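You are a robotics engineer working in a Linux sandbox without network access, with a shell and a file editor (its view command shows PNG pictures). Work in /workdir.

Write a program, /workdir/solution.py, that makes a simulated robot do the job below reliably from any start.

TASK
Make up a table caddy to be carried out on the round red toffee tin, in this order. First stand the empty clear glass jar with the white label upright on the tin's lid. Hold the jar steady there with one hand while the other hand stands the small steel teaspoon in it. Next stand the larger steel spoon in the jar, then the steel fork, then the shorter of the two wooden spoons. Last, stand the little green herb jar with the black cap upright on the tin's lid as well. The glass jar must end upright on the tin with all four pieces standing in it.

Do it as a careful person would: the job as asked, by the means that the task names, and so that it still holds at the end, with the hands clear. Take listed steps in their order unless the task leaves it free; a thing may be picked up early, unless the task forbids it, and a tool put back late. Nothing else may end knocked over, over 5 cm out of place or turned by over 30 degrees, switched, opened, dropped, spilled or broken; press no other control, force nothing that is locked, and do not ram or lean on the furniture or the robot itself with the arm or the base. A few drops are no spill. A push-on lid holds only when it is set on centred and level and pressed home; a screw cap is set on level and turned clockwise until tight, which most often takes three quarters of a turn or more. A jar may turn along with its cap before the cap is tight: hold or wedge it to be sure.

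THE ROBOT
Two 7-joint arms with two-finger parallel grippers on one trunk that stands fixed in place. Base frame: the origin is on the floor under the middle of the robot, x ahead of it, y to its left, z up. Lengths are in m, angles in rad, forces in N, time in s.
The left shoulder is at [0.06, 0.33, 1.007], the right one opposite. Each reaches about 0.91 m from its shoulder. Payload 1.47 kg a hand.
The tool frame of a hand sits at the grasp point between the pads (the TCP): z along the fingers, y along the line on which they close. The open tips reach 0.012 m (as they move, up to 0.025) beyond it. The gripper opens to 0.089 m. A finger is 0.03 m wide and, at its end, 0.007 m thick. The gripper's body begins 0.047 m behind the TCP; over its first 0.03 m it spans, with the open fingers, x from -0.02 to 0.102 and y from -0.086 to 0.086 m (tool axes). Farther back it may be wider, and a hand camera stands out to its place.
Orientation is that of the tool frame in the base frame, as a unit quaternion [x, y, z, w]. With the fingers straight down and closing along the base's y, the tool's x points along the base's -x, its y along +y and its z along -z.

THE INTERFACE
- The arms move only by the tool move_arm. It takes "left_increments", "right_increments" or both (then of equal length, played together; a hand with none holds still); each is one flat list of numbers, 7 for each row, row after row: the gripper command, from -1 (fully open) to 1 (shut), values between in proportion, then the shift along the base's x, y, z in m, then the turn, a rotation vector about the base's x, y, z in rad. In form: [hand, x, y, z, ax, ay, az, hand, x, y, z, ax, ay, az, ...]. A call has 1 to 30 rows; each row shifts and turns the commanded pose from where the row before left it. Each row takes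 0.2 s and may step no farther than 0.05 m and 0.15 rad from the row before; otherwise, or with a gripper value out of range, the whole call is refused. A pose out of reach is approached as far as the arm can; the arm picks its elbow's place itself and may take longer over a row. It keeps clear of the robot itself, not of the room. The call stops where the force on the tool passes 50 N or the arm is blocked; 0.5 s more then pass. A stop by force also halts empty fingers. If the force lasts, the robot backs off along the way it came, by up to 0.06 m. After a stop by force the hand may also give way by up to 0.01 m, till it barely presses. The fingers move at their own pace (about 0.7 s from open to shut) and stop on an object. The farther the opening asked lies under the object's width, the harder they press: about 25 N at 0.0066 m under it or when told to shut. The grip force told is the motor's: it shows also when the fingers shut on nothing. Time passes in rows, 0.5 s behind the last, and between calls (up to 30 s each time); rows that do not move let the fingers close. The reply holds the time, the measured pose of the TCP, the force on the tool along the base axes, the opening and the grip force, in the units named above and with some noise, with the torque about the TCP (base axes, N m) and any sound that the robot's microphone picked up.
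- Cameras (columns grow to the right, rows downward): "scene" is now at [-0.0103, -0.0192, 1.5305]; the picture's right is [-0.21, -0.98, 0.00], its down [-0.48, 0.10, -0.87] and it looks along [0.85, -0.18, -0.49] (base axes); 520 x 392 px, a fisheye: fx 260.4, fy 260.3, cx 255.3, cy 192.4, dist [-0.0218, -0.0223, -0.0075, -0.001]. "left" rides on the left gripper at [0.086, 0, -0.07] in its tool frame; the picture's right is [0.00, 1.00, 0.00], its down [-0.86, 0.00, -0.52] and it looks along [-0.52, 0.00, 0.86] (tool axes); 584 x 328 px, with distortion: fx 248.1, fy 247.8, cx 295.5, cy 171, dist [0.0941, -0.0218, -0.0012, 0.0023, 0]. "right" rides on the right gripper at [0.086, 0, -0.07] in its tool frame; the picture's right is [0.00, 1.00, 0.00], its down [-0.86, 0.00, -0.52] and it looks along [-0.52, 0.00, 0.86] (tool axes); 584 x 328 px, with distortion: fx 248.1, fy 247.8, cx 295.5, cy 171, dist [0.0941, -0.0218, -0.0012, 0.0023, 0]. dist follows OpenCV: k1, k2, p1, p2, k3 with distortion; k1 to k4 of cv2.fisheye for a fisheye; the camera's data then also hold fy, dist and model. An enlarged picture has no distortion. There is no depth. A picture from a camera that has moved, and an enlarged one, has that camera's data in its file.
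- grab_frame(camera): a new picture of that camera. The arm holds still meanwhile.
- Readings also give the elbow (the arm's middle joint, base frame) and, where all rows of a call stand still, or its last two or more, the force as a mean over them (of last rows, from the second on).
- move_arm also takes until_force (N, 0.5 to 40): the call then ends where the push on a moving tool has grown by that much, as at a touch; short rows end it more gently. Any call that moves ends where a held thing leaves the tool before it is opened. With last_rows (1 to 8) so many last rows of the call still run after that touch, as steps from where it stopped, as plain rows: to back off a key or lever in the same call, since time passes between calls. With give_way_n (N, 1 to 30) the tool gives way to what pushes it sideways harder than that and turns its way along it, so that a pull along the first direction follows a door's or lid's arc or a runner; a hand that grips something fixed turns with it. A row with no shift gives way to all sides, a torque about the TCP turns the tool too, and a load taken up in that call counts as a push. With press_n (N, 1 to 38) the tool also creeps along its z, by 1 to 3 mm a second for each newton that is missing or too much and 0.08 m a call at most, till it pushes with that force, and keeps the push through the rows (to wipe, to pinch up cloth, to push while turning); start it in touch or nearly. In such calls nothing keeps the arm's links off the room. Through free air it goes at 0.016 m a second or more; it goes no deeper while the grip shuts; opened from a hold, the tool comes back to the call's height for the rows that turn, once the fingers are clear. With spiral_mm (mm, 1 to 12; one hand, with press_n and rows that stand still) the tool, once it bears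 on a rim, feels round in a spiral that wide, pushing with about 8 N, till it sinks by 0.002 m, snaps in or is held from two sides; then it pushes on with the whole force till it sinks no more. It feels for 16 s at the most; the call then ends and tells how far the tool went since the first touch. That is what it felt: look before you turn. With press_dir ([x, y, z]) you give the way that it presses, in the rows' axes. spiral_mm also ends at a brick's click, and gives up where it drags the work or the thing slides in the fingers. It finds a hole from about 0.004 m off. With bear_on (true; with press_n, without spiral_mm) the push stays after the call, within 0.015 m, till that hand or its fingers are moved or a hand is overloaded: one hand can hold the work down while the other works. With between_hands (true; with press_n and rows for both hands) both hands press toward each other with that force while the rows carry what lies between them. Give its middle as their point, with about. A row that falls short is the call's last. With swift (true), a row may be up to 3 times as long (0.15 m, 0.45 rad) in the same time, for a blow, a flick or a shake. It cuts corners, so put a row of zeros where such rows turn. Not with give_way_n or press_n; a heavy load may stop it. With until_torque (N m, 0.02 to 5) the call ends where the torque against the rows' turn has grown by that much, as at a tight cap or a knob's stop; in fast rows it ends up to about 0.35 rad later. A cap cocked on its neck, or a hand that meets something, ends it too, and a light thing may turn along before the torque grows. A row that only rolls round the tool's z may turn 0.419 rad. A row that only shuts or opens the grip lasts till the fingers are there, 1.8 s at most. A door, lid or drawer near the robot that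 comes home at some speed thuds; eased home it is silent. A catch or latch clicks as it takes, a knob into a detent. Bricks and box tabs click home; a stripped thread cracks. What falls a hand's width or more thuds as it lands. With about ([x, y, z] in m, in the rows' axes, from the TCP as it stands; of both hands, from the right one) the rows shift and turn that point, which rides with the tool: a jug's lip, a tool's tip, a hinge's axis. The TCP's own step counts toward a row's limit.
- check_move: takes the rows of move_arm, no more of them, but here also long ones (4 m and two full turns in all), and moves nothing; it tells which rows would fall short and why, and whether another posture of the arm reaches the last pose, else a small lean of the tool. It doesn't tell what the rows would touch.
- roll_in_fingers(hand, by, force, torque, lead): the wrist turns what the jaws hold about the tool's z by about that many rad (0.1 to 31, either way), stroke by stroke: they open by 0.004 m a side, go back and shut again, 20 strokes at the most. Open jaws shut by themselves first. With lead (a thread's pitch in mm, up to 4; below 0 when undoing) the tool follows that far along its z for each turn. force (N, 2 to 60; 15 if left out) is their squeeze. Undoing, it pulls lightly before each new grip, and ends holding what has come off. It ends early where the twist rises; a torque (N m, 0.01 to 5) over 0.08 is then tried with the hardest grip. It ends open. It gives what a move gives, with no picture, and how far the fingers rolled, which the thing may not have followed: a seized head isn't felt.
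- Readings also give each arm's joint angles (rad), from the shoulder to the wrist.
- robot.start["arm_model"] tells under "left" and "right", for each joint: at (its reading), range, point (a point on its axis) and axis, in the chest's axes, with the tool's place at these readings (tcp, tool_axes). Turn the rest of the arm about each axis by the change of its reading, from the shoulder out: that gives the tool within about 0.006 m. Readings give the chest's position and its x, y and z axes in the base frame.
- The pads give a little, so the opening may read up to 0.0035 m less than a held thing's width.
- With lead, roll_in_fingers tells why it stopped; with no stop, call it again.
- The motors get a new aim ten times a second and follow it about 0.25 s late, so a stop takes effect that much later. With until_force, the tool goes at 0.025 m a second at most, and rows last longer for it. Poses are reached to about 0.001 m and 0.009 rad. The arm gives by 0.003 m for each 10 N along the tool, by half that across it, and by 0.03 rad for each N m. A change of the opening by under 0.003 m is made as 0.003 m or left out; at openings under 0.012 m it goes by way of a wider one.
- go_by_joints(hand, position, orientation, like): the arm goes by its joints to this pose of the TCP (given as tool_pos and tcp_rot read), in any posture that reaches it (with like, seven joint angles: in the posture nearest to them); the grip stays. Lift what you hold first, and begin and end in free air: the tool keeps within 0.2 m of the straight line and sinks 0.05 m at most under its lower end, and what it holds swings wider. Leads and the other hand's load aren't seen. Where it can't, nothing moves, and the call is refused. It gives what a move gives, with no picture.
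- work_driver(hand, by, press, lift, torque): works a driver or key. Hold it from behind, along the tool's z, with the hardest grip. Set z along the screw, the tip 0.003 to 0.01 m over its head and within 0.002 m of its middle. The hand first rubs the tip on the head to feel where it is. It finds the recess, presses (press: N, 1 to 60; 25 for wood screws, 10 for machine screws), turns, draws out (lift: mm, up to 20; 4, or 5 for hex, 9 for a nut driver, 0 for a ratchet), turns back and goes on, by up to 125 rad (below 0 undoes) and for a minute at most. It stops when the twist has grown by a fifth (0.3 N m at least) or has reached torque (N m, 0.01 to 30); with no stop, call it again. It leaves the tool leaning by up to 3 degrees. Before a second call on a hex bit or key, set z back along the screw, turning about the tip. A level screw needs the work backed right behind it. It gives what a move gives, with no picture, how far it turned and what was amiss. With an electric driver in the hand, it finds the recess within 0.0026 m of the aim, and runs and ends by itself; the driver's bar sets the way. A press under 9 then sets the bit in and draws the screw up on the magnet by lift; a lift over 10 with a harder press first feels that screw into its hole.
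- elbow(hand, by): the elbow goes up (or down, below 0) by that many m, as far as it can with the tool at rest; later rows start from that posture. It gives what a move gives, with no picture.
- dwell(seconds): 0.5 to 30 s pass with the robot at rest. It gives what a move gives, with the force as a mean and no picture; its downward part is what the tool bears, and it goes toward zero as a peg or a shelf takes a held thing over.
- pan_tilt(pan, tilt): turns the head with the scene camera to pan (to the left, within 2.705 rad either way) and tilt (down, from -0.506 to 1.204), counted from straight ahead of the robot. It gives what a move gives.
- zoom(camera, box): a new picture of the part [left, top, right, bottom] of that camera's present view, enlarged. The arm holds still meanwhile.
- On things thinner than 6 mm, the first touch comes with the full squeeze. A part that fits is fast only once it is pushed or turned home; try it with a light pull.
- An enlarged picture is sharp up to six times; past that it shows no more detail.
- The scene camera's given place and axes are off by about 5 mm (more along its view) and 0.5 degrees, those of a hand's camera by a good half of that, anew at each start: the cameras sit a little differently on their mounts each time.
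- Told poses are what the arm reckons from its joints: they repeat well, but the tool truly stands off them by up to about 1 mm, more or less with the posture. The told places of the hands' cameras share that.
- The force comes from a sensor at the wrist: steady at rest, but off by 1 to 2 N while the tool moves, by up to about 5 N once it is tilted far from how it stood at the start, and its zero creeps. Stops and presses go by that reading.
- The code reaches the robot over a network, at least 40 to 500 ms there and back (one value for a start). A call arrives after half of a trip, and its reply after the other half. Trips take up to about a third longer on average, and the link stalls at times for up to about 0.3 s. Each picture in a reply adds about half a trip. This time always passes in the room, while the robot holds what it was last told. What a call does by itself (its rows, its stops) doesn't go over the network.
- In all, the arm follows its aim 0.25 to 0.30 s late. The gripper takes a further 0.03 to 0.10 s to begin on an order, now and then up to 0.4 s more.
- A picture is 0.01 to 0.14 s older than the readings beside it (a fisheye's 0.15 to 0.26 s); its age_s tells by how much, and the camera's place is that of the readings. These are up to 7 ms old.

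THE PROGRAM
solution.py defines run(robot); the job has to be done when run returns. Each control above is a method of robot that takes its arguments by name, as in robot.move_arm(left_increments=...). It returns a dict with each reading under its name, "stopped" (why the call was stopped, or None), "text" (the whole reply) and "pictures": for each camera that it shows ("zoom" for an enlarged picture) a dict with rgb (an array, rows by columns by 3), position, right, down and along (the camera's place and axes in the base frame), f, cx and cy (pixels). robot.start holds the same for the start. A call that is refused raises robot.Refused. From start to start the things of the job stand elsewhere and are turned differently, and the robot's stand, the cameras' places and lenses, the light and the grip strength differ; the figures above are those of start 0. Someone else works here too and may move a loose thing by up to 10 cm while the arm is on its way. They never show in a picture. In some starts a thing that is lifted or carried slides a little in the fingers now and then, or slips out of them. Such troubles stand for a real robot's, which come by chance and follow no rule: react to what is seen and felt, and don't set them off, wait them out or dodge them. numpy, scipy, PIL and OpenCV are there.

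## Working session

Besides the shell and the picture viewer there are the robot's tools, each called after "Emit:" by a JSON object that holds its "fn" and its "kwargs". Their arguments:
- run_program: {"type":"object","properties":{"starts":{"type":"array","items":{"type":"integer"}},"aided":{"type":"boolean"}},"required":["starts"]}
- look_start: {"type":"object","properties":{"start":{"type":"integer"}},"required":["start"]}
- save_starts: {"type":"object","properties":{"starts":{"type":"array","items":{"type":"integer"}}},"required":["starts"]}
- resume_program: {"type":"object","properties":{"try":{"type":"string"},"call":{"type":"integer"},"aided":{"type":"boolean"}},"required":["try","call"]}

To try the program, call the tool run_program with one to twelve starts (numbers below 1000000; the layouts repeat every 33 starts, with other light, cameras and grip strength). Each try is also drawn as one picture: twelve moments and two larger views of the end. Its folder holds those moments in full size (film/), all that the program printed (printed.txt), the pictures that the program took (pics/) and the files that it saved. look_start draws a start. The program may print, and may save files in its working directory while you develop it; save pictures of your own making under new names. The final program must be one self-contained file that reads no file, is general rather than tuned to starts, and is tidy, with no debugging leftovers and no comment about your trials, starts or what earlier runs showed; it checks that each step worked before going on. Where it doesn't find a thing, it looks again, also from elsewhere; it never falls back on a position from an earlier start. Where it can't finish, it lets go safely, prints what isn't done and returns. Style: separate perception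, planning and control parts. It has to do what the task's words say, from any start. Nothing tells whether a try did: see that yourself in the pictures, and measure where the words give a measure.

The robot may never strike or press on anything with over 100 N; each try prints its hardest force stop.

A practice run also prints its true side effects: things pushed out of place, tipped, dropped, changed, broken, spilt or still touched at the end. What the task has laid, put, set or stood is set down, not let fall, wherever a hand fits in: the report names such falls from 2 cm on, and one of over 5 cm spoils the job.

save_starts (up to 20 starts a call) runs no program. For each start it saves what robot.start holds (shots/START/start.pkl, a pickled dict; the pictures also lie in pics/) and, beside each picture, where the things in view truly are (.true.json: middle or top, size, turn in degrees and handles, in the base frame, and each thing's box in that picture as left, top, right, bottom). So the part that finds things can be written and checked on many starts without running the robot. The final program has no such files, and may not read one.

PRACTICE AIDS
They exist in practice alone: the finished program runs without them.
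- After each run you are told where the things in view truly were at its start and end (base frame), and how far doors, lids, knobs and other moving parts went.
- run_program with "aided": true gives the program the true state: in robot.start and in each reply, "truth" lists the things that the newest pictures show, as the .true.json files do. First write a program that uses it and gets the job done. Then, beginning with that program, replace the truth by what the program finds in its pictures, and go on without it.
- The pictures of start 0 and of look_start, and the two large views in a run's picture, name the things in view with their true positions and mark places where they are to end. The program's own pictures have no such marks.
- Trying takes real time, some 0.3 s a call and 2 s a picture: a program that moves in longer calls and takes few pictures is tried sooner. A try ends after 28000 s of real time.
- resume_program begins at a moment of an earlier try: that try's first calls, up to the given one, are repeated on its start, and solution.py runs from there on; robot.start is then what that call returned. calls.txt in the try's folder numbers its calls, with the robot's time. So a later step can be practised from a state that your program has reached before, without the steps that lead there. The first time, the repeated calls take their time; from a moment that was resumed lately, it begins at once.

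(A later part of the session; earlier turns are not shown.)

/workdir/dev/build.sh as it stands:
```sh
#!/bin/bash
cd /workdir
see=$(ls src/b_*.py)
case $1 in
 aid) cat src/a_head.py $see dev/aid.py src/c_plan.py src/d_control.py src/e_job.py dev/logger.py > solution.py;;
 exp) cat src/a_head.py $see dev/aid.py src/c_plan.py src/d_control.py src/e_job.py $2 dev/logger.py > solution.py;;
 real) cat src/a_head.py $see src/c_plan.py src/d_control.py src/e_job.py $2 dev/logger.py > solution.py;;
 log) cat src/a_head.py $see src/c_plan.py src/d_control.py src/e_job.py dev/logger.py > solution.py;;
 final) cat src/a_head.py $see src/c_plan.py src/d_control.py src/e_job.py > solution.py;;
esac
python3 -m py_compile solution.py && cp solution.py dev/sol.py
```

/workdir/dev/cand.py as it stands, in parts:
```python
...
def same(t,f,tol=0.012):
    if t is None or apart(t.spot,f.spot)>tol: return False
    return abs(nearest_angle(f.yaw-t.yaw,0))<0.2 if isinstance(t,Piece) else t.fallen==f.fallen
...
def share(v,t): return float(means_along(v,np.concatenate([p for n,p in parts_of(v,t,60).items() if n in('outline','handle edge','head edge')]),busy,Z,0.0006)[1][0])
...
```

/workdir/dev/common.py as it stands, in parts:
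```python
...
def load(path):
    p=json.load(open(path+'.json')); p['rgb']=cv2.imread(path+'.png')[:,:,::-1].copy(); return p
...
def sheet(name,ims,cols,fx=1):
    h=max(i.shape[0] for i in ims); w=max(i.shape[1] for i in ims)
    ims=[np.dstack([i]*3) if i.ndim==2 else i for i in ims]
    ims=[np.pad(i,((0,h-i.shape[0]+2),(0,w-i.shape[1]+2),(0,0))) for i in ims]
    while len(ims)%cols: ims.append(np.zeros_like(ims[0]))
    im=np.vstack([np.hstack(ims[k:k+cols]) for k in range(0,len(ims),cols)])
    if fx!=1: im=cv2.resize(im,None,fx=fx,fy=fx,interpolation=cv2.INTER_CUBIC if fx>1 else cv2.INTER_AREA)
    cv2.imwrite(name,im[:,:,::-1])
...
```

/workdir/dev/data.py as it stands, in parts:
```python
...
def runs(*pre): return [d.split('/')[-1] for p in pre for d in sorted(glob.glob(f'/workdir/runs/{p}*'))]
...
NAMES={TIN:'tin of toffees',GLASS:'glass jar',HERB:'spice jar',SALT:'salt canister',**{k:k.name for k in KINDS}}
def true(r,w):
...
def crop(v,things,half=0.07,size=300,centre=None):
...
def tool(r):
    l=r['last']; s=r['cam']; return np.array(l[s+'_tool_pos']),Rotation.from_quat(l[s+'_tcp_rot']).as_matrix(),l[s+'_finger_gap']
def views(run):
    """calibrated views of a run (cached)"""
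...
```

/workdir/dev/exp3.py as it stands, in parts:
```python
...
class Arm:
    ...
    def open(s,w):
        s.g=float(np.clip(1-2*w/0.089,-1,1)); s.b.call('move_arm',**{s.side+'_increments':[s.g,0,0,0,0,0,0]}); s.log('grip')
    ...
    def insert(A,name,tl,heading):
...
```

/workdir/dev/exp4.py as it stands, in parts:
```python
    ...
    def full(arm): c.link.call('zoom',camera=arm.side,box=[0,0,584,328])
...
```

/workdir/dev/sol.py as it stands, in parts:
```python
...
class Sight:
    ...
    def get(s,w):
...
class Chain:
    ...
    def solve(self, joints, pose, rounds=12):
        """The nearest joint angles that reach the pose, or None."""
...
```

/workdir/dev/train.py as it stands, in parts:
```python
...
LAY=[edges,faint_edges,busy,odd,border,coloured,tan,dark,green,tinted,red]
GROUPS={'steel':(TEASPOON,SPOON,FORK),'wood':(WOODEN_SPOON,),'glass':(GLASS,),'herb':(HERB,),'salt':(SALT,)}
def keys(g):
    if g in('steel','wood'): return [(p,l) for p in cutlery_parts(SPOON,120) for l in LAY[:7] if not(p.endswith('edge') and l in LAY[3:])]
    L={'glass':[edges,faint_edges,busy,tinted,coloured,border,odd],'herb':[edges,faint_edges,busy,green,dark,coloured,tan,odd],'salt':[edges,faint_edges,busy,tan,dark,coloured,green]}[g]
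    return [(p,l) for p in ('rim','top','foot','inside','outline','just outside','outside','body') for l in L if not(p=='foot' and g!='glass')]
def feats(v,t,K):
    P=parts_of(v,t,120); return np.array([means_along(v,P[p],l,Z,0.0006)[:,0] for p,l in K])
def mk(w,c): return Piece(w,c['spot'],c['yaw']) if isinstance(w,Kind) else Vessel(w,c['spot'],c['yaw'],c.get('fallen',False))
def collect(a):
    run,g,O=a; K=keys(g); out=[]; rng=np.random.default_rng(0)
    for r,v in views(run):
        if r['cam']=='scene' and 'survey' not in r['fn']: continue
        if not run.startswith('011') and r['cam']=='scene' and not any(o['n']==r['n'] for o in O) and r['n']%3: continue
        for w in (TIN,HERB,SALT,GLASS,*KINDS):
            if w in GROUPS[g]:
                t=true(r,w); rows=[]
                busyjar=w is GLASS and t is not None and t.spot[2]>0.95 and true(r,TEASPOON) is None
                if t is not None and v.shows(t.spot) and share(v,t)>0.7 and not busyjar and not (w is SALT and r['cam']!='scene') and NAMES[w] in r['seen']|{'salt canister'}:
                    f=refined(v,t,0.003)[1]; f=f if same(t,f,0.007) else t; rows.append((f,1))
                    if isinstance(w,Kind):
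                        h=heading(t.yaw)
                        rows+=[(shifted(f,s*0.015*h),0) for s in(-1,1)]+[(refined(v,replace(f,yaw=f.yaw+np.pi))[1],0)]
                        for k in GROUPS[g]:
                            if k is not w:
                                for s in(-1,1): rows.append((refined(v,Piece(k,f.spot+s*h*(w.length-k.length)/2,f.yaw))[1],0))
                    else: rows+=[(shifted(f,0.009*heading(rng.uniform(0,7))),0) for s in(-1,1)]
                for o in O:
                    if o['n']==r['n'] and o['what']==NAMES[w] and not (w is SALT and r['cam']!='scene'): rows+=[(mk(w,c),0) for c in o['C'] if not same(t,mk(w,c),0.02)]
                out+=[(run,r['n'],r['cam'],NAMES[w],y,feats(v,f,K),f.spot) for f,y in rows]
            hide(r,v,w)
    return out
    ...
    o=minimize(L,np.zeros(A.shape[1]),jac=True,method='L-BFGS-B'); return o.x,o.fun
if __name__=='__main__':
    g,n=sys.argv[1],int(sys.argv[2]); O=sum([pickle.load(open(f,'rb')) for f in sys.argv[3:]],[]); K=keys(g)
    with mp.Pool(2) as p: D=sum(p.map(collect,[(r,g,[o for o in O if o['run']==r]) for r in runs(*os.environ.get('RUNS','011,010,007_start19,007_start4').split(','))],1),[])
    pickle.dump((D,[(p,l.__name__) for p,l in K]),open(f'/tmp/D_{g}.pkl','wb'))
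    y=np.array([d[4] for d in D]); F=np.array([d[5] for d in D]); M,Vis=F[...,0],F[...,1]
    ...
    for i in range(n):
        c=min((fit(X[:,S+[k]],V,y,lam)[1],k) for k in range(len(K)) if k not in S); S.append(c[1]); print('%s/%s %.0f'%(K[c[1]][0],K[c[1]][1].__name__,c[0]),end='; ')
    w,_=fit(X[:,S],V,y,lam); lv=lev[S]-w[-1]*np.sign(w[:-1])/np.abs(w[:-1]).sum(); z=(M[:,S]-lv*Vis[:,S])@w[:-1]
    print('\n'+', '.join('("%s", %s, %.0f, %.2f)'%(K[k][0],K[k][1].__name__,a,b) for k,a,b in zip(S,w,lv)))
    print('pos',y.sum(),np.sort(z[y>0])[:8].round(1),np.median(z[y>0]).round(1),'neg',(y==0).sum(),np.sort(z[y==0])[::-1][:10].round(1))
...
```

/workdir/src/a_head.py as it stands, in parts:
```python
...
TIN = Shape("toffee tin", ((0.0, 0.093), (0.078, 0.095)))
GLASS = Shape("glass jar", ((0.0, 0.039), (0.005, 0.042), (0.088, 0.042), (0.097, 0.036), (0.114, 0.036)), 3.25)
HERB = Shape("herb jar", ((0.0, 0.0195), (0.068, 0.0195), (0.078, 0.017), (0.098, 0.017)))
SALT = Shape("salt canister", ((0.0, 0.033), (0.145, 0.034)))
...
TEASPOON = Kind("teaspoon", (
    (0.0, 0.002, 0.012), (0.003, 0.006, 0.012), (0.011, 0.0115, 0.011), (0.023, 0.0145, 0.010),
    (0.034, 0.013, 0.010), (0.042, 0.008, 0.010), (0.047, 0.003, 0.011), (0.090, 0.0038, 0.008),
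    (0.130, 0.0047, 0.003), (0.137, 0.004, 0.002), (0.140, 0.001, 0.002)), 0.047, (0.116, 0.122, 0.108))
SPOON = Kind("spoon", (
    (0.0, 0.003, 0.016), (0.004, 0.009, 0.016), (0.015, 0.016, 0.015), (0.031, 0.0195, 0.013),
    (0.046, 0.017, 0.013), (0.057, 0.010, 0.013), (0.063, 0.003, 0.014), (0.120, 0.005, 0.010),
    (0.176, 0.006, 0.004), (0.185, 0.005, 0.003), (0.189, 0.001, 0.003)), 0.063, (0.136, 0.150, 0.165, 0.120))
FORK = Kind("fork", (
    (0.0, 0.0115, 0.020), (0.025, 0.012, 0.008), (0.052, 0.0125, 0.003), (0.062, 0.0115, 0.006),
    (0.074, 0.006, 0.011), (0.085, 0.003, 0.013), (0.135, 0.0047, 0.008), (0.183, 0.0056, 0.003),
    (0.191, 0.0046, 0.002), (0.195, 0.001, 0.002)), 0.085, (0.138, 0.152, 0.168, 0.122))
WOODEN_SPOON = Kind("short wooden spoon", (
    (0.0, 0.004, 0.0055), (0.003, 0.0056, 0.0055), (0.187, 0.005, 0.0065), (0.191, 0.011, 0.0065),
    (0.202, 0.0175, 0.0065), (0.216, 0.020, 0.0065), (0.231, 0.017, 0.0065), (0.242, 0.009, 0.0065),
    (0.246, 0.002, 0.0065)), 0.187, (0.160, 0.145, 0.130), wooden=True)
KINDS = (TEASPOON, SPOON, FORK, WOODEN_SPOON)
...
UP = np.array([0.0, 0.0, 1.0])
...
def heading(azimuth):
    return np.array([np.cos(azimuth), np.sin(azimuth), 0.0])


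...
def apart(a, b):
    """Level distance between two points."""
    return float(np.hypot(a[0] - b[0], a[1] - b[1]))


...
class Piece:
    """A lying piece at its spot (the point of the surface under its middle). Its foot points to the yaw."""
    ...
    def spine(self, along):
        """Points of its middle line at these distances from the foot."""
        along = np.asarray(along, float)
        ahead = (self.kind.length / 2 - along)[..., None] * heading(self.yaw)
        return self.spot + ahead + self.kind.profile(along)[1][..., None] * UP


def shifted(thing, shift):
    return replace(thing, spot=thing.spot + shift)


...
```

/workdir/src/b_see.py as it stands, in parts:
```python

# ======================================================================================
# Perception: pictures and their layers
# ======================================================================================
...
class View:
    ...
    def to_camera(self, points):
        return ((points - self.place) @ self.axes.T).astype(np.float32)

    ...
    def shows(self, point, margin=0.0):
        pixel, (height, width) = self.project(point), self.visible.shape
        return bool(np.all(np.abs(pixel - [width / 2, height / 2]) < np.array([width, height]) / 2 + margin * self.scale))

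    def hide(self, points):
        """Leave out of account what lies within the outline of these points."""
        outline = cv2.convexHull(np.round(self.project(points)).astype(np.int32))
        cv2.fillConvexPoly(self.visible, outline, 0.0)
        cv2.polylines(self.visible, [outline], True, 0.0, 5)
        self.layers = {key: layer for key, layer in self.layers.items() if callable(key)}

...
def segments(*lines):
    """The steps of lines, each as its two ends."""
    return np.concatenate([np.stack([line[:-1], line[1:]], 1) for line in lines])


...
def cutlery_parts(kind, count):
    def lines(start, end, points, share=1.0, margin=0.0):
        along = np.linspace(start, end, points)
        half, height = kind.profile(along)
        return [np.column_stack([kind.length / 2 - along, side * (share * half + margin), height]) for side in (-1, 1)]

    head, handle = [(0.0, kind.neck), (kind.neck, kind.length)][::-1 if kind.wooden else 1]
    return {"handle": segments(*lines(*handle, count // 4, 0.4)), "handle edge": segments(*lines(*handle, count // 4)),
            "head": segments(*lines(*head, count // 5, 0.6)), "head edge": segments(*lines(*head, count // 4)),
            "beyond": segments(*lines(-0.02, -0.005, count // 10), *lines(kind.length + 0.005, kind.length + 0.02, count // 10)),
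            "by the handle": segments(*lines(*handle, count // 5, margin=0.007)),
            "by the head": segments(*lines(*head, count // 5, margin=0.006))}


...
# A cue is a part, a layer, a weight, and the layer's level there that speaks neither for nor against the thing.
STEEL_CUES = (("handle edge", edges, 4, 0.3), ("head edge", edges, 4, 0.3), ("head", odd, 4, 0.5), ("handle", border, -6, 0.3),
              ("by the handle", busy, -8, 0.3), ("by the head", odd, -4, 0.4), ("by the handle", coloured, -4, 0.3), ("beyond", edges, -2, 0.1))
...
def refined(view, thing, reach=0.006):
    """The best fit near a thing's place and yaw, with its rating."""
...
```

```bash
cd /workdir; python3 - <<'E'
s=open('/workdir/src/b_see.py').read()
s=s.replace('''            "beyond": segments(*lines(-0.02, -0.005, count // 10), *lines(kind.length + 0.005, kind.length + 0.02, count // 10)),
''','''            "beyond": segments(*lines(-0.02, -0.005, count // 10), *lines(kind.length + 0.005, kind.length + 0.02, count // 10)),
            "ends": segments(*lines(0.002, 0.016, count // 10, 0.6), *lines(kind.length - 0.016, kind.length - 0.002, count // 10, 0.6)),
            "round": segments(*lines(0.0, kind.length, count // 4, margin=0.016)),
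''')
open('/workdir/src/b_see.py','w').write(s)
E
dev/build.sh aid; cd dev; cat > train2.py <<'E'
"""steel pieces: true vs clutter (absolute) and true vs rival on the same piece (ranking)"""
from train import *
ST=(TEASPOON,SPOON,FORK); K=[(p,l) for p in cutlery_parts(SPOON,120) for l in LAY[:7] if not(p.endswith('edge') and l in LAY[3:])]
def collect(a):
    run,O=a; out=[]
    for r,v in views(run):
        if r['cam']=='scene' and 'survey' not in r['fn']: continue
        if not run.startswith('011') and r['cam']=='scene' and not any(o['n']==r['n'] for o in O) and r['n']%3: continue
        for w in (TIN,HERB,SALT): hide(r,v,w)
        T={w:true(r,w) for w in KINDS}; tag=(run,r['n'],r['cam'])
        onp=lambda f:[w for w,t in T.items() if t is not None and np.linalg.norm(t.spine(np.linspace(0,w.length,30))[:,None,:2]-f.spine(np.linspace(0,f.kind.length,8))[None,:,:2],axis=2).min(0).__lt__(0.012).mean()>0.3]
        for w in ST:
            t=T[w]
            if t is not None and v.shows(t.spot) and share(v,t)>0.75 and w.name in r['seen'] and (r['cam']=='scene' or v.to_camera(t.spot)[2]/np.linalg.norm(t.spot-v.place)>0.7 and (v.place[2]-0.91)/np.linalg.norm(t.spot-v.place)>0.7):
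                f=refined(v,t,0.003)[1]; f=f if same(t,f,0.007) else t; h=heading(t.yaw); R=[shifted(f,s*0.014*h) for s in(-1,1)]+[refined(v,replace(f,yaw=f.yaw+np.pi))[1]]
                R+=[refined(v,Piece(k,f.spot+s*h*(w.length-k.length)/2,f.yaw))[1] for k in ST if k is not w for s in(-1,1)]
                R+=[g for o in O if o['n']==r['n'] and W[o['what']] in ST for c in o['C'] for g in [mk(W[o['what']],c)] if w in onp(g) and not(g.kind is w and same(t,g,0.014))]
                out.append((tag,'pos',w.name,feats(v,f,K),[(g.kind.name,feats(v,g,K)) for g in R],f.spot))
            for o in O:
                if o['n']==r['n'] and o['what']==w.name:
                    for c in o['C']:
                        g=mk(w,c)
                        if not onp(g) and all(t is None or apart(t.spot,g.spot)>0.03 for t in T.values()): out.append((tag,'neg',w.name,feats(v,g,K),[],g.spot))
    return out
if __name__=='__main__':
    n=int(sys.argv[1]); O=sum([pickle.load(open(f,'rb')) for f in sys.argv[2:]],[])
    if O:
        with mp.Pool(2) as p: D=sum(p.map(collect,[(r,[o for o in O if o['run']==r]) for r in runs(*os.environ.get('RUNS','011,010,007_start19,007_start4').split(','))],1),[])
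        pickle.dump(D,open('/tmp/D2.pkl','wb'))
    D=pickle.load(open('/tmp/D2.pkl','rb')); fk=lambda n:int(n=='fork'); nk=len(K); lev=np.zeros((2,nk))
    for g in(0,1):
        m=[np.sum([d[3] for d in D if d[1]==s and fk(d[2])==g],0) for s in('pos','neg')]; lev[g]=np.mean([x[:,0]/x[:,1] for x in m],0)
    def vec(n,F):
        x=np.zeros((2,nk+1)); g=fk(n); x[g,:nk]=F[:,0]-lev[g]*F[:,1]; x[g,nk]=F[:,1].mean(); return x
    P=[d for d in D if d[1]=='pos']; N=[d for d in D if d[1]=='neg']; XP=np.array([vec(d[2],d[3]) for d in P]); XN=np.array([vec(d[2],d[3]) for d in N])
    RI=[(i,j) for i,d in enumerate(P) for j in range(len(d[4]))]; XR=np.array([XP[i]-vec(*P[i][4][j]) for i,j in RI])
    A0=np.concatenate([XP,-XN,XR]); sw=np.r_[np.ones(len(XP)),0.6*np.ones(len(XN)),0.3*np.ones(len(XR))]; lam=float(os.environ.get('LAM',0.04))
    def fit2(S,w0=None):
        A=A0[:,:,S+[nk]].reshape(len(A0),-1); reg=np.tile(np.r_[np.ones(len(S)),0.01],2)*lam
        w=np.zeros(A.shape[1])
        for _ in range(12):
            z=A@w-1.5; p=1/(1+np.exp(np.clip(z,-40,40))); w=w-np.linalg.solve((A*(sw*p*(1-p))[:,None]).T@A+2*np.diag(reg),-(A.T@(sw*p))+2*reg*w)
        return w.reshape(2,-1),(sw*np.logaddexp(0,1.5-A@w)).sum()+reg@(w*w)
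    S=[]
    for i in range(n):
        c=min((fit2(S+[k])[1],k) for k in range(nk) if k not in S); S.append(c[1]); print('%s/%s %.0f'%(K[c[1]][0],K[c[1]][1].__name__,c[0]),end='; ')
    w,_=fit2(S); sc=lambda X:(X[:,:,S+[nk]]*w).sum((1,2)); print()
    for g in(0,1):
        lv=lev[g,S]-w[g,-1]*np.sign(w[g,:-1])/np.abs(w[g,:-1]).sum(); print(', '.join('("%s", %s, %.0f, %.2f)'%(K[k][0],K[k][1].__name__,a,b) for k,a,b in zip(S,w[g],lv)))
    zp,zn,zr=sc(XP),sc(XN),sc(XR)
    for k in ST:
        for cam in(0,1):
            z=np.sort([a for a,d in zip(zp,P) if d[2]==k.name and (d[0][2]!='scene')==cam]); q=np.sort([a for a,d in zip(zn,N) if d[2]==k.name and (d[0][2]!='scene')==cam])[::-1]
            rr=np.sort([a for a,(i,j) in zip(zr,RI) if P[i][2]==k.name and (P[i][0][2]!='scene')==cam and j>1])
            print(k.name[:5],'sh'[cam],len(z),'T',z[:4].round(1),np.median(z).round(1),'F',q[:4].round(1),'rival margin',rr[:5].round(1))
    for i in np.argsort(zp)[:3]: print(P[i][:3],zp[i].round(1))
    for i in np.argsort(-zn)[:4]: print(N[i][:3],N[i][5].round(2),zn[i].round(1))
E
time python3 train2.py 14 /tmp/p1.pkl
```

```text
ends/busy 673; head edge/faint_edges 464; beyond/busy 351; handle/faint_edges 277; round/edges 219; head/busy 185; head/faint_edges 166; by the handle/faint_edges 150; ends/faint_edges 141; round/busy 132; handle edge/faint_edges 125; ends/odd 118; by the head/faint_edges 112; handle/coloured 107; 
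("ends", busy, 10, 0.47), ("head edge", faint_edges, 6, 0.44), ("beyond", busy, -11, 0.20), ("handle", faint_edges, 3, 0.48), ("round", edges, -8, 0.04), ("head", busy, 14, 0.54), ("head", faint_edges, -7, 0.30), ("by the handle", faint_edges, -1, 0.10), ("ends", faint_edges, -1, 0.30), ("round", busy, -9, 0.13), ("handle edge", faint_edges, 8, 0.49), ("ends", odd, 4, 0.55), ("by the head", faint_edges, 5, 0.22), ("handle", coloured, 4, 0.08)
("ends", busy, 3, 0.45), ("head edge", faint_edges, 8, 0.58), ("beyond", busy, -4, 0.22), ("handle", faint_edges, 5, 0.55), ("round", edges, -5, 0.04), ("head", busy, 1, 0.49), ("head", faint_edges, 4, 0.50), ("by the handle", faint_edges, 7, 0.21), ("ends", faint_edges, 9, 0.47), ("round", busy, -5, 0.11), ("handle edge", faint_edges, 3, 0.54), ("ends", odd, 3, 0.46), ("by the head", faint_edges, 1, 0.22), ("handle", coloured, 6, 0.16)
teasp s 23 T [1.9 2.  2.4 2.7] 5.0 F [ 0.2 -0.  -1.  -1. ] rival margin [-0.4  1.   1.1  1.3  1.3]
teasp h 95 T [-2.1  0.3  0.5  1.5] 6.3 F [-0.5 -2.  -2.3 -2.3] rival margin [0.  1.4 1.8 2.5 2.5]
spoon s 22 T [7.3 7.7 8.  8.1] 10.2 F [ 2.6  0.  -0.  -0.3] rival margin [2.  2.4 2.8 3.1 3.3]
spoon h 68 T [-2.9  2.1  2.3  4.1] 9.0 F [ 0.5 -1.6 -2.9 -2.9] rival margin [-0.8 -0.1  0.6  0.9  1.5]
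fork s 22 T [2.6 5.1 6.1 6.3] 10.4 F [-1.1 -2.7 -3.8 -3.9] rival margin [2.3 3.6 4.7 4.9 5.2]
fork h 62 T [3.  3.  3.1 3.2] 8.7 F [-0.2 -1.4 -1.8 -1.9] rival margin [1.1 2.5 3.5 3.5 3.5]
(('007_start4', 132, 'left'), 'pos', 'spoon') -2.9
(('007_start4', 47, 'right'), 'pos', 'teaspoon') -2.1
(('011_start53', 11, 'right'), 'pos', 'teaspoon') 0.3
(('011_start50', 5, 'scene'), 'neg', 'spoon') [ 0.57 -0.33  0.91] 2.6
(('011_start62', 17, 'right'), 'neg', 'spoon') [ 0.56 -0.28  0.91] 0.5
(('010_start11', 6, 'scene'), 'neg', 'teaspoon') [0.49 0.55 0.91] 0.2
(('010_start11', 56, 'scene'), 'neg', 'spoon') [0.43 0.02 0.91] 0.0
real	0m38.585s
user	1m2.892s
sys	0m3.388s
```

```bash
cd /workdir; python3 - <<'E'
s=open('/workdir/src/b_see.py').read()
a=s.index('STEEL_CUES = (('); b=s.index('# ======================================================================================\n# Perception: finding')
s=s[:a]+'''TIN_CUES = (("band", red, 12, 0.5), ("top", red, -6, 0.3), ("band edge", edges, 4, 0.3), ("outline", edges, 4, 0.3))
GLASS_CUES = (("outline", faint_edges, 12, 0.4), ("just outside", faint_edges, -8, 0.1), ("rim", faint_edges, 7, 0.3), ("foot", faint_edges, 3, 0.1), ("inside", tinted, 4, 0.5), ("outside", tinted, -4, 0.4))
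HERB_CUES = (("body", green, 8, 0.3), ("outside", green, -10, 0.1), ("top", dark, 4, 0.7), ("top", green, -4, 0.1), ("outline", edges, 8, 0.3), ("just outside", edges, -4, 0.1), ("rim", edges, 3, 0.2))
SALT_CUES = (("body", tan, 8, 0.5), ("outside", tan, -8, 0.2), ("top", tan, -6, 0.2), ("outline", edges, 10, 0.3), ("rim", edges, 6, 0.4))
SPOON_CUES = (("ends", busy, 10, 0.47), ("head edge", faint_edges, 6, 0.44), ("beyond", busy, -11, 0.20), ("handle", faint_edges, 3, 0.48), ("round", edges, -8, 0.04), ("head", busy, 14, 0.54), ("head", faint_edges, -7, 0.30), ("round", busy, -9, 0.13), ("handle edge", faint_edges, 8, 0.49), ("ends", odd, 4, 0.55))
FORK_CUES = (("ends", busy, 3, 0.45), ("head edge", faint_edges, 8, 0.58), ("beyond", busy, -4, 0.22), ("handle", faint_edges, 5, 0.55), ("round", edges, -5, 0.04), ("head", faint_edges, 4, 0.50), ("ends", faint_edges, 9, 0.47), ("round", busy, -5, 0.11), ("handle edge", faint_edges, 3, 0.54), ("ends", odd, 3, 0.46), ("handle", coloured, 6, 0.16))
WOOD_CUES = (("handle edge", edges, 4, 0.3), ("head edge", edges, 4, 0.3), ("head", tan, 6, 0.5), ("handle", tan, 6, 0.5), ("by the handle", tan, -6, 0.2), ("by the head", tan, -6, 0.2))
CUES = {TIN: TIN_CUES, GLASS: GLASS_CUES, HERB: HERB_CUES, SALT: SALT_CUES,
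        TEASPOON: SPOON_CUES, SPOON: SPOON_CUES, FORK: FORK_CUES, WOODEN_SPOON: WOOD_CUES}

'''+s[b:]
open('/workdir/src/b_see.py','w').write(s)
E
dev/build.sh aid; cd dev; time python3 cand.py /tmp/p2.pkl teaspoon spoon fork
```

```text
teaspoon s n18 miss16 t1.8 T [3.5 4.2 4.2 4.2] med 5.3 | F 12.9@[0.71, -0.54] 12.4@[0.71, -0.54] 11.9@[0.84, 0.14] 7.8:spoon 6.5:spoon
teaspoon h n35 miss16 t1.6 T [-0.4  1.9  3.   3.1] med 7.3 | F 11.2@[0.68, 0.26] 11.1@[0.64, 0.27] 10.5@[0.68, 0.26] 9.6:spice 8.2:fork
spoon    s n15 miss0 t1.7 T [ 9.   9.2  9.3 10. ] med 11.2 | F 12.3@[0.69, -0.53] 12.3@[0.69, -0.53] 11.6@[0.69, -0.53] 4.8:teasp
spoon    h n25 miss3 t1.6 T [2.5 5.5 6.4 7.2] med 11.1 | F 10.4@[0.62, 0.23] 10.3@[0.62, 0.23] 10.0@[0.67, 0.18] 9.0:fork 6.3:short
fork     s n15 miss14 t1.9 T [6.  6.8 6.9 7.7] med 9.1 | F 14.1@[0.63, 0.29] 13.9@[0.82, 0.11] 13.8@[0.62, 0.29]
fork     h n24 miss12 t1.8 T [3.5 7.2 7.5 7.9] med 11.6 | F 15.8@[0.88, -0.44] 15.3@[0.62, 0.29] 15.2@[0.62, 0.28] 10.7:short 10.7:short
real	3m47.671s
user	7m5.726s
sys	0m1.762s
```

```bash
cd /workdir/dev; cat > /tmp/a.py <<'E'
import sys; sys.path.insert(0,'/workdir/dev')
from data import *
ims=[]
for run,n,w in (('007_start4',132,SPOON),('007_start4',47,TEASPOON),('011_start53',11,TEASPOON),('011_start53',6,TEASPOON)):
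    r,v=[x for x in views(run) if x[0]['n']==n][0]; t=true(r,w); print(r['T'][w.name]); ims.append(crop(v,[t],0.11,300))
for run,n in (('007_start19',None),('007_start4',None),('007_start11',None)):
    F=[(r,v) for r,v in views(run) if true(r,GLASS) is not None and true(r,GLASS).fallen and v.shows(true(r,GLASS).spot) and 'glass jar' in r['seen']]; print(run,[(r['n'],r['cam']) for r,v in F])
    for r,v in ([x for x in F if x[0]['cam']=='scene'][:1]+[x for x in F if x[0]['cam']!='scene'][:2]): ims.append(crop(v,[true(r,GLASS)],0.1,300,true(r,GLASS).spot+0.04*UP))
sheet('/workdir/dev/v.png',ims,5)
E
python3 /tmp/a.py
```

```text
{'name': 'spoon', 'centre': [0.455, 0.19, 0.919], 'size': [0.189, 0.039, 0.018], 'yaw': -90.0, 'tilt': 0, 'foot_top_z': [0.91, 0.928], 'handles': [[0.455, 0.216, 0.918]]}
{'name': 'teaspoon', 'centre': [0.541, -0.185, 0.917], 'size': [0.14, 0.029, 0.014], 'yaw': -20.0, 'tilt': 18, 'foot_top_z': [0.906, 0.929], 'handles': [[0.523, -0.178, 0.917]]}
{'name': 'teaspoon', 'centre': [0.53, -0.18, 0.917], 'size': [0.14, 0.029, 0.014], 'yaw': 0.0, 'tilt': 0, 'foot_top_z': [0.91, 0.924], 'handles': [[0.511, -0.18, 0.917]]}
{'name': 'teaspoon', 'centre': [0.53, -0.18, 0.917], 'size': [0.14, 0.029, 0.014], 'yaw': 0.0, 'tilt': 0, 'foot_top_z': [0.91, 0.924], 'handles': [[0.511, -0.18, 0.917]]}
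007_start19 [(22, 'scene'), (26, 'right'), (28, 'right'), (32, 'scene'), (35, 'right'), (37, 'right'), (42, 'scene'), (45, 'right'), (47, 'right'), (52, 'scene'), (55, 'right'), (57, 'right'), (62, 'scene'), (65, 'right'), (67, 'right'), (72, 'scene'), (75, 'right'), (77, 'right'), (82, 'scene')]
007_start4 [(140, 'scene'), (143, 'scene'), (144, 'scene'), (146, 'scene'), (147, 'scene'), (149, 'scene'), (150, 'scene'), (151, 'scene'), (152, 'scene'), (153, 'scene'), (154, 'scene'), (155, 'scene'), (156, 'scene'), (159, 'left'), (167, 'scene'), (168, 'scene'), (171, 'left'), (179, 'scene'), (180, 'scene'), (183, 'left'), (191, 'scene'), (192, 'scene'), (195, 'left'), (203, 'scene'), (204, 'scene'), (207, 'left'), (215, 'scene'), (216, 'scene'), (219, 'left'), (227, 'scene'), (228, 'scene'), (231, 'left'), (239, 'scene'), (240, 'scene'), (243, 'left'), (250, 'scene'), (252, 'scene'), (259, 'scene'), (262, 'right'), (272, 'scene')]
007_start11 [(138, 'scene'), (141, 'scene'), (142, 'scene'), (144, 'scene'), (145, 'scene'), (147, 'scene'), (148, 'scene'), (149, 'scene'), (150, 'scene'), (151, 'scene'), (152, 'scene'), (153, 'scene'), (154, 'scene'), (157, 'left'), (165, 'scene'), (166, 'scene'), (169, 'left'), (177, 'scene'), (178, 'scene'), (181, 'left'), (189, 'scene'), (190, 'scene'), (193, 'left'), (201, 'scene'), (202, 'scene'), (205, 'left'), (213, 'scene'), (214, 'scene'), (217, 'left'), (225, 'scene'), (226, 'scene'), (229, 'left'), (237, 'scene'), (238, 'scene'), (240, 'scene'), (241, 'scene'), (243, 'scene'), (244, 'scene'), (246, 'scene'), (247, 'scene'), (249, 'scene'), (250, 'scene'), (251, 'scene'), (252, 'scene'), (253, 'scene'), (254, 'scene'), (256, 'scene'), (259, 'right'), (269, 'scene')]
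```

View /workdir/dev/v.png

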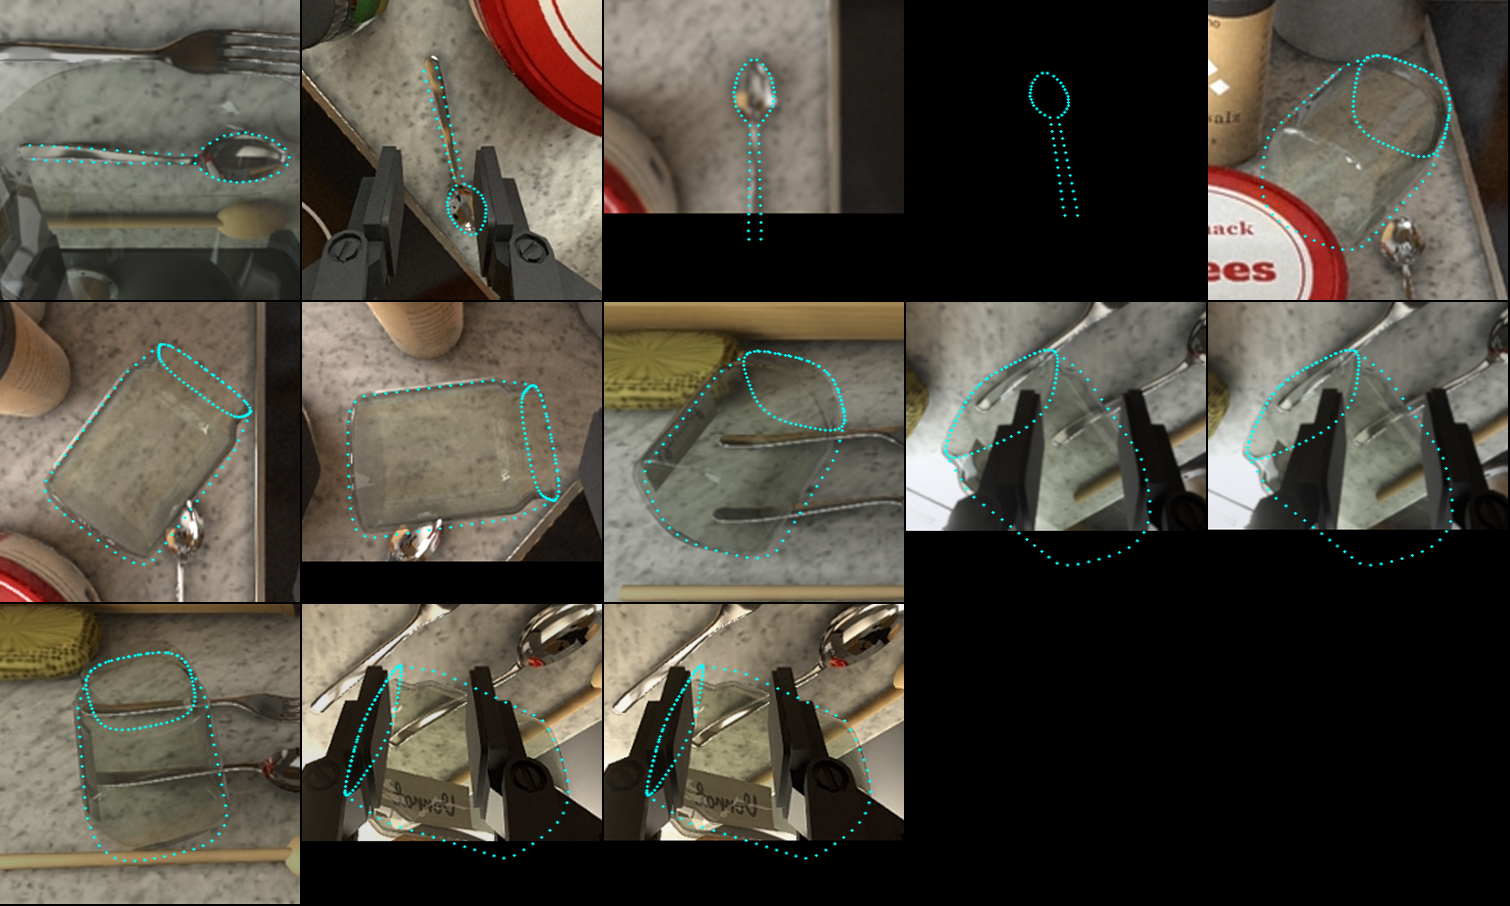

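```bash
cd /workdir/dev; cat > train3.py <<'E'
"""train3.py GROUP N pools...: true vs clutter (absolute) and true vs rival at the same place (ranking); patches src/b_see.py"""
from train import *
import re,subprocess
TAB={'steel':['SPOON_CUES','FORK_CUES'],'wood':['WOOD_CUES'],'glass':['GLASS_CUES'],'herb':['HERB_CUES'],'salt':['SALT_CUES']}
RUNS=os.environ.get('RUNS','011,010,007_start19,007_start4').split(',')
def overlap(t,f):
    if isinstance(t,Vessel) or isinstance(f,Vessel): return isinstance(t,Vessel) and isinstance(f,Vessel) and t.what is f.what and apart(t.spot,f.spot)<0.04
    return (np.linalg.norm(t.spine(np.linspace(0,t.kind.length,30))[:,None,:2]-f.spine(np.linspace(0,f.kind.length,8))[None,:,:2],axis=2).min(0)<0.012).mean()>0.3
def collect(a):
    run,g,O=a; out=[]; K=keys(g); G=GROUPS[g]; rng=np.random.default_rng(0); last=None
    for r,v in views(run):
        if r['cam']=='scene' and 'survey' not in r['fn']: continue
        if run.startswith('007') and r['n']>(60 if '19' in run else 156 if g=='glass' else 100): continue
        if not run.startswith('011') and r['cam']=='scene' and not any(o['n']==r['n'] for o in O) and r['n']%3: continue
        if g=='salt' and r['cam']!='scene': continue
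        for w in (TIN,HERB,SALT):
            if w in G: break
            t=true(r,G[0])
            if not(w is TIN and t is not None and t.spot[2]>0.95): hide(r,v,w)
        T={w:true(r,w) for w in NAMES}; tag=(run,r['n'],r['cam']); C=[mk(W[o['what']],c) for o in O if o['n']==r['n'] and W[o['what']] in G for c in o['C']]
        for w in G:
            t=T[w]
            if t is None or not v.shows(t.spot) or share(v,t)<0.75 or NAMES[w] not in r['seen']|{'salt canister'}: continue
            if w is GLASS and t.spot[2]>0.95 and r['cam']=='scene': continue
            if isinstance(w,Kind) and (v.place[2]-0.91)/np.linalg.norm(t.spot-v.place)<0.65: continue
            if w in(GLASS,HERB) and r['cam']!='scene' and r['last'][r['cam']+'_finger_gap']<0.06: continue
            f=refined(v,t,0.003)[1]; f=f if same(t,f,0.007 if isinstance(w,Kind) else 0.004) else t; h=heading(t.yaw)
            if isinstance(w,Kind):
                R=[shifted(f,s*0.014*h) for s in(-1,1)]+[refined(v,replace(f,yaw=f.yaw+np.pi))[1]]+[shifted(f,s*0.005*heading(t.yaw+np.pi/2)) for s in(-1,1)]
                R+=[refined(v,Piece(k,f.spot+s*h*(w.length-k.length)/2,f.yaw))[1] for k in G if k is not w for s in(-1,1)]
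            else:
                R=[shifted(f,(0.008 if r['cam']=='scene' else 0.004)*heading(a)) for a in rng.uniform(0,7)+np.arange(4)*np.pi/2]
                if f.fallen: R+=[refined(v,replace(f,yaw=f.yaw+np.pi))[1]]
            R+=[c for c in C if overlap(t,c) and not(c.what is w and same(t,c,0.014))]
            out.append((tag,'pos',NAMES[w],feats(v,f,K),[(NAMES[c.what],feats(v,c,K)) for c in R],f.spot))
        for c in C:
            if not any(T[w] is not None and overlap(T[w],c) for w in G): out.append((tag,'neg',NAMES[c.what],feats(v,c,K),[],c.spot))
    return out
if __name__=='__main__':
    g,n=sys.argv[1],int(sys.argv[2]); O=sum([pickle.load(open(f,'rb')) for f in sys.argv[3:]],[]); K=keys(g); ng=len(TAB[g])
    if O:
        with mp.Pool(2) as p: D=sum(p.map(collect,[(r,g,[o for o in O if o['run']==r]) for r in runs(*RUNS)],1),[])
        pickle.dump(D,open(f'/tmp/D_{g}.pkl','wb'))
    D=pickle.load(open(f'/tmp/D_{g}.pkl','rb')); fk=lambda n:int(n=='fork'); nk=len(K); lev=np.zeros((ng,nk))
    for j in range(ng):
        m=[np.sum([d[3] for d in D if d[1]==s and fk(d[2])==j],0) for s in('pos','neg')]; lev[j]=np.mean([x[:,0]/x[:,1] for x in m],0)
    def vec(n,F):
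        x=np.zeros((ng,nk+1)); j=fk(n); x[j,:nk]=F[:,0]-lev[j]*F[:,1]; x[j,nk]=F[:,1].mean(); return x
    P=[d for d in D if d[1]=='pos']; N=[d for d in D if d[1]=='neg']; XP=np.array([vec(d[2],d[3]) for d in P]); XN=np.array([vec(d[2],d[3]) for d in N])
    RI=[(i,j) for i,d in enumerate(P) for j in range(len(d[4]))]; XR=np.array([XP[i]-vec(*P[i][4][j]) for i,j in RI])
    A0=np.concatenate([XP,-XN,XR]); sw=np.r_[1.5*np.ones(len(XP)),0.5*np.ones(len(XN)),0.25*np.ones(len(XR))]; lam=float(os.environ.get('LAM',0.04)); mg=np.r_[np.full(len(XP)+len(XN),2.5),np.full(len(XR),1.5)]
    def fit2(S):
        A=np.concatenate([A0[:,j,S[j]+[nk]] for j in range(ng)],1); reg=np.concatenate([np.r_[np.ones(len(s)),0.01] for s in S])*lam; w=np.zeros(A.shape[1])
        loss=lambda w:(sw*np.logaddexp(0,mg-A@w)).sum()+reg@(w*w); l=loss(w)
        for _ in range(14):
            p=1/(1+np.exp(np.clip(A@w-mg,-40,40))); d=np.linalg.solve((A*(sw*p*(1-p))[:,None]).T@A+2*np.diag(reg),-(A.T@(sw*p))+2*reg*w); t=1
            while loss(w-t*d)>l and t>0.01: t/=2
            w=w-t*d; l2=loss(w)
            if l-l2<0.02: l=l2; break
            l=l2
        return np.split(w,np.cumsum([len(s)+1 for s in S])[:-1]),l
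    S=[[] for j in range(ng)]; add=lambda S,j,k:[s+[k] if i==j else s for i,s in enumerate(S)]
    for i in range(n+3):
        for j in range(ng): c=min((fit2(add(S,j,k))[1],k) for k in range(nk) if k not in S[j]); S=add(S,j,c[1])
    for i in range(3):
        for j in range(ng): c=min((fit2([[x for x in s if x!=k or i!=j] for i,s in enumerate(S)])[1],k) for k in S[j]); S[j].remove(c[1])
    w,l=fit2(S); sc=lambda X:sum(X[:,j,S[j]+[nk]]@w[j] for j in range(ng)); src=open('/workdir/src/b_see.py').read(); print(g,'loss %.0f'%l)
    for j in range(ng):
        lv=lev[j,S[j]]-w[j][-1]*np.sign(w[j][:-1])/np.abs(w[j][:-1]).sum(); line=TAB[g][j]+' = ('+', '.join('("%s", %s, %.0f, %.2f)'%(K[k][0],K[k][1].__name__,a,b) for k,a,b in sorted(zip(S[j],w[j],lv)))+')'
        src=re.sub(r'^'+TAB[g][j]+r' = .*$',line,src,flags=re.M)
        if not os.environ.get('Q'): print(line)
    if not os.environ.get('DRY'): open('/workdir/src/b_see.py','w').write(src); subprocess.run(['/workdir/dev/build.sh','aid'])
    zp,zn,zr=sc(XP),sc(XN),sc(XR)
    for k in GROUPS[g]:
        for cam in(0,1):
            sel=lambda d:d[2]==NAMES[k] and (d[0][2]!='scene')==cam
            z=np.sort([a for a,d in zip(zp,P) if sel(d)]); q=np.sort([a for a,d in zip(zn,N) if sel(d)])[::-1]; rr=np.sort([a for a,(i,j) in zip(zr,RI) if sel(P[i]) and j>4])
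            if len(z): print(k.name[:5],'sh'[cam],len(z),'T',z[:4].round(1),np.median(z).round(1),'F',q[:4].round(1),'rival',rr[:4].round(1))
    if not os.environ.get('Q'): print([(P[i][0][:2],P[i][2][:4],zp[i].round(1)) for i in np.argsort(zp)[:3]],[(N[i][0][:2],N[i][2][:4],N[i][5][:2].round(2).tolist(),zn[i].round(1)) for i in np.argsort(-zn)[:3]])
E
cat > /tmp/loop.sh <<'E'
cd /workdir/dev; export Q=1
python3 train3.py steel 12 /tmp/p1.pkl /tmp/p2.pkl >/dev/null; python3 train3.py wood 8 /tmp/p1.pkl >/dev/null; python3 train3.py glass 9 /tmp/p1.pkl >/dev/null; python3 train3.py herb 8 /tmp/p1.pkl >/dev/null;  python3 train3.py salt 5 /tmp/p1.pkl >/dev/null
for i in 3 4 5; do python3 cand.py /tmp/p$i.pkl all > /tmp/rep$i.txt
[ $i = 5 ] && unset Q
for a in "steel 12" "wood 8" "glass 9" "herb 8" "salt 5"; do python3 train3.py $a /tmp/p[1-$i].pkl; done > /tmp/tr$i.txt; done
cat /tmp/rep5.txt /tmp/tr5.txt
E
time bash /tmp/loop.sh
```

```text
Still running in the background as job /tmp/bash_jobs.1000/98281e30f908 (pid 3728).
```

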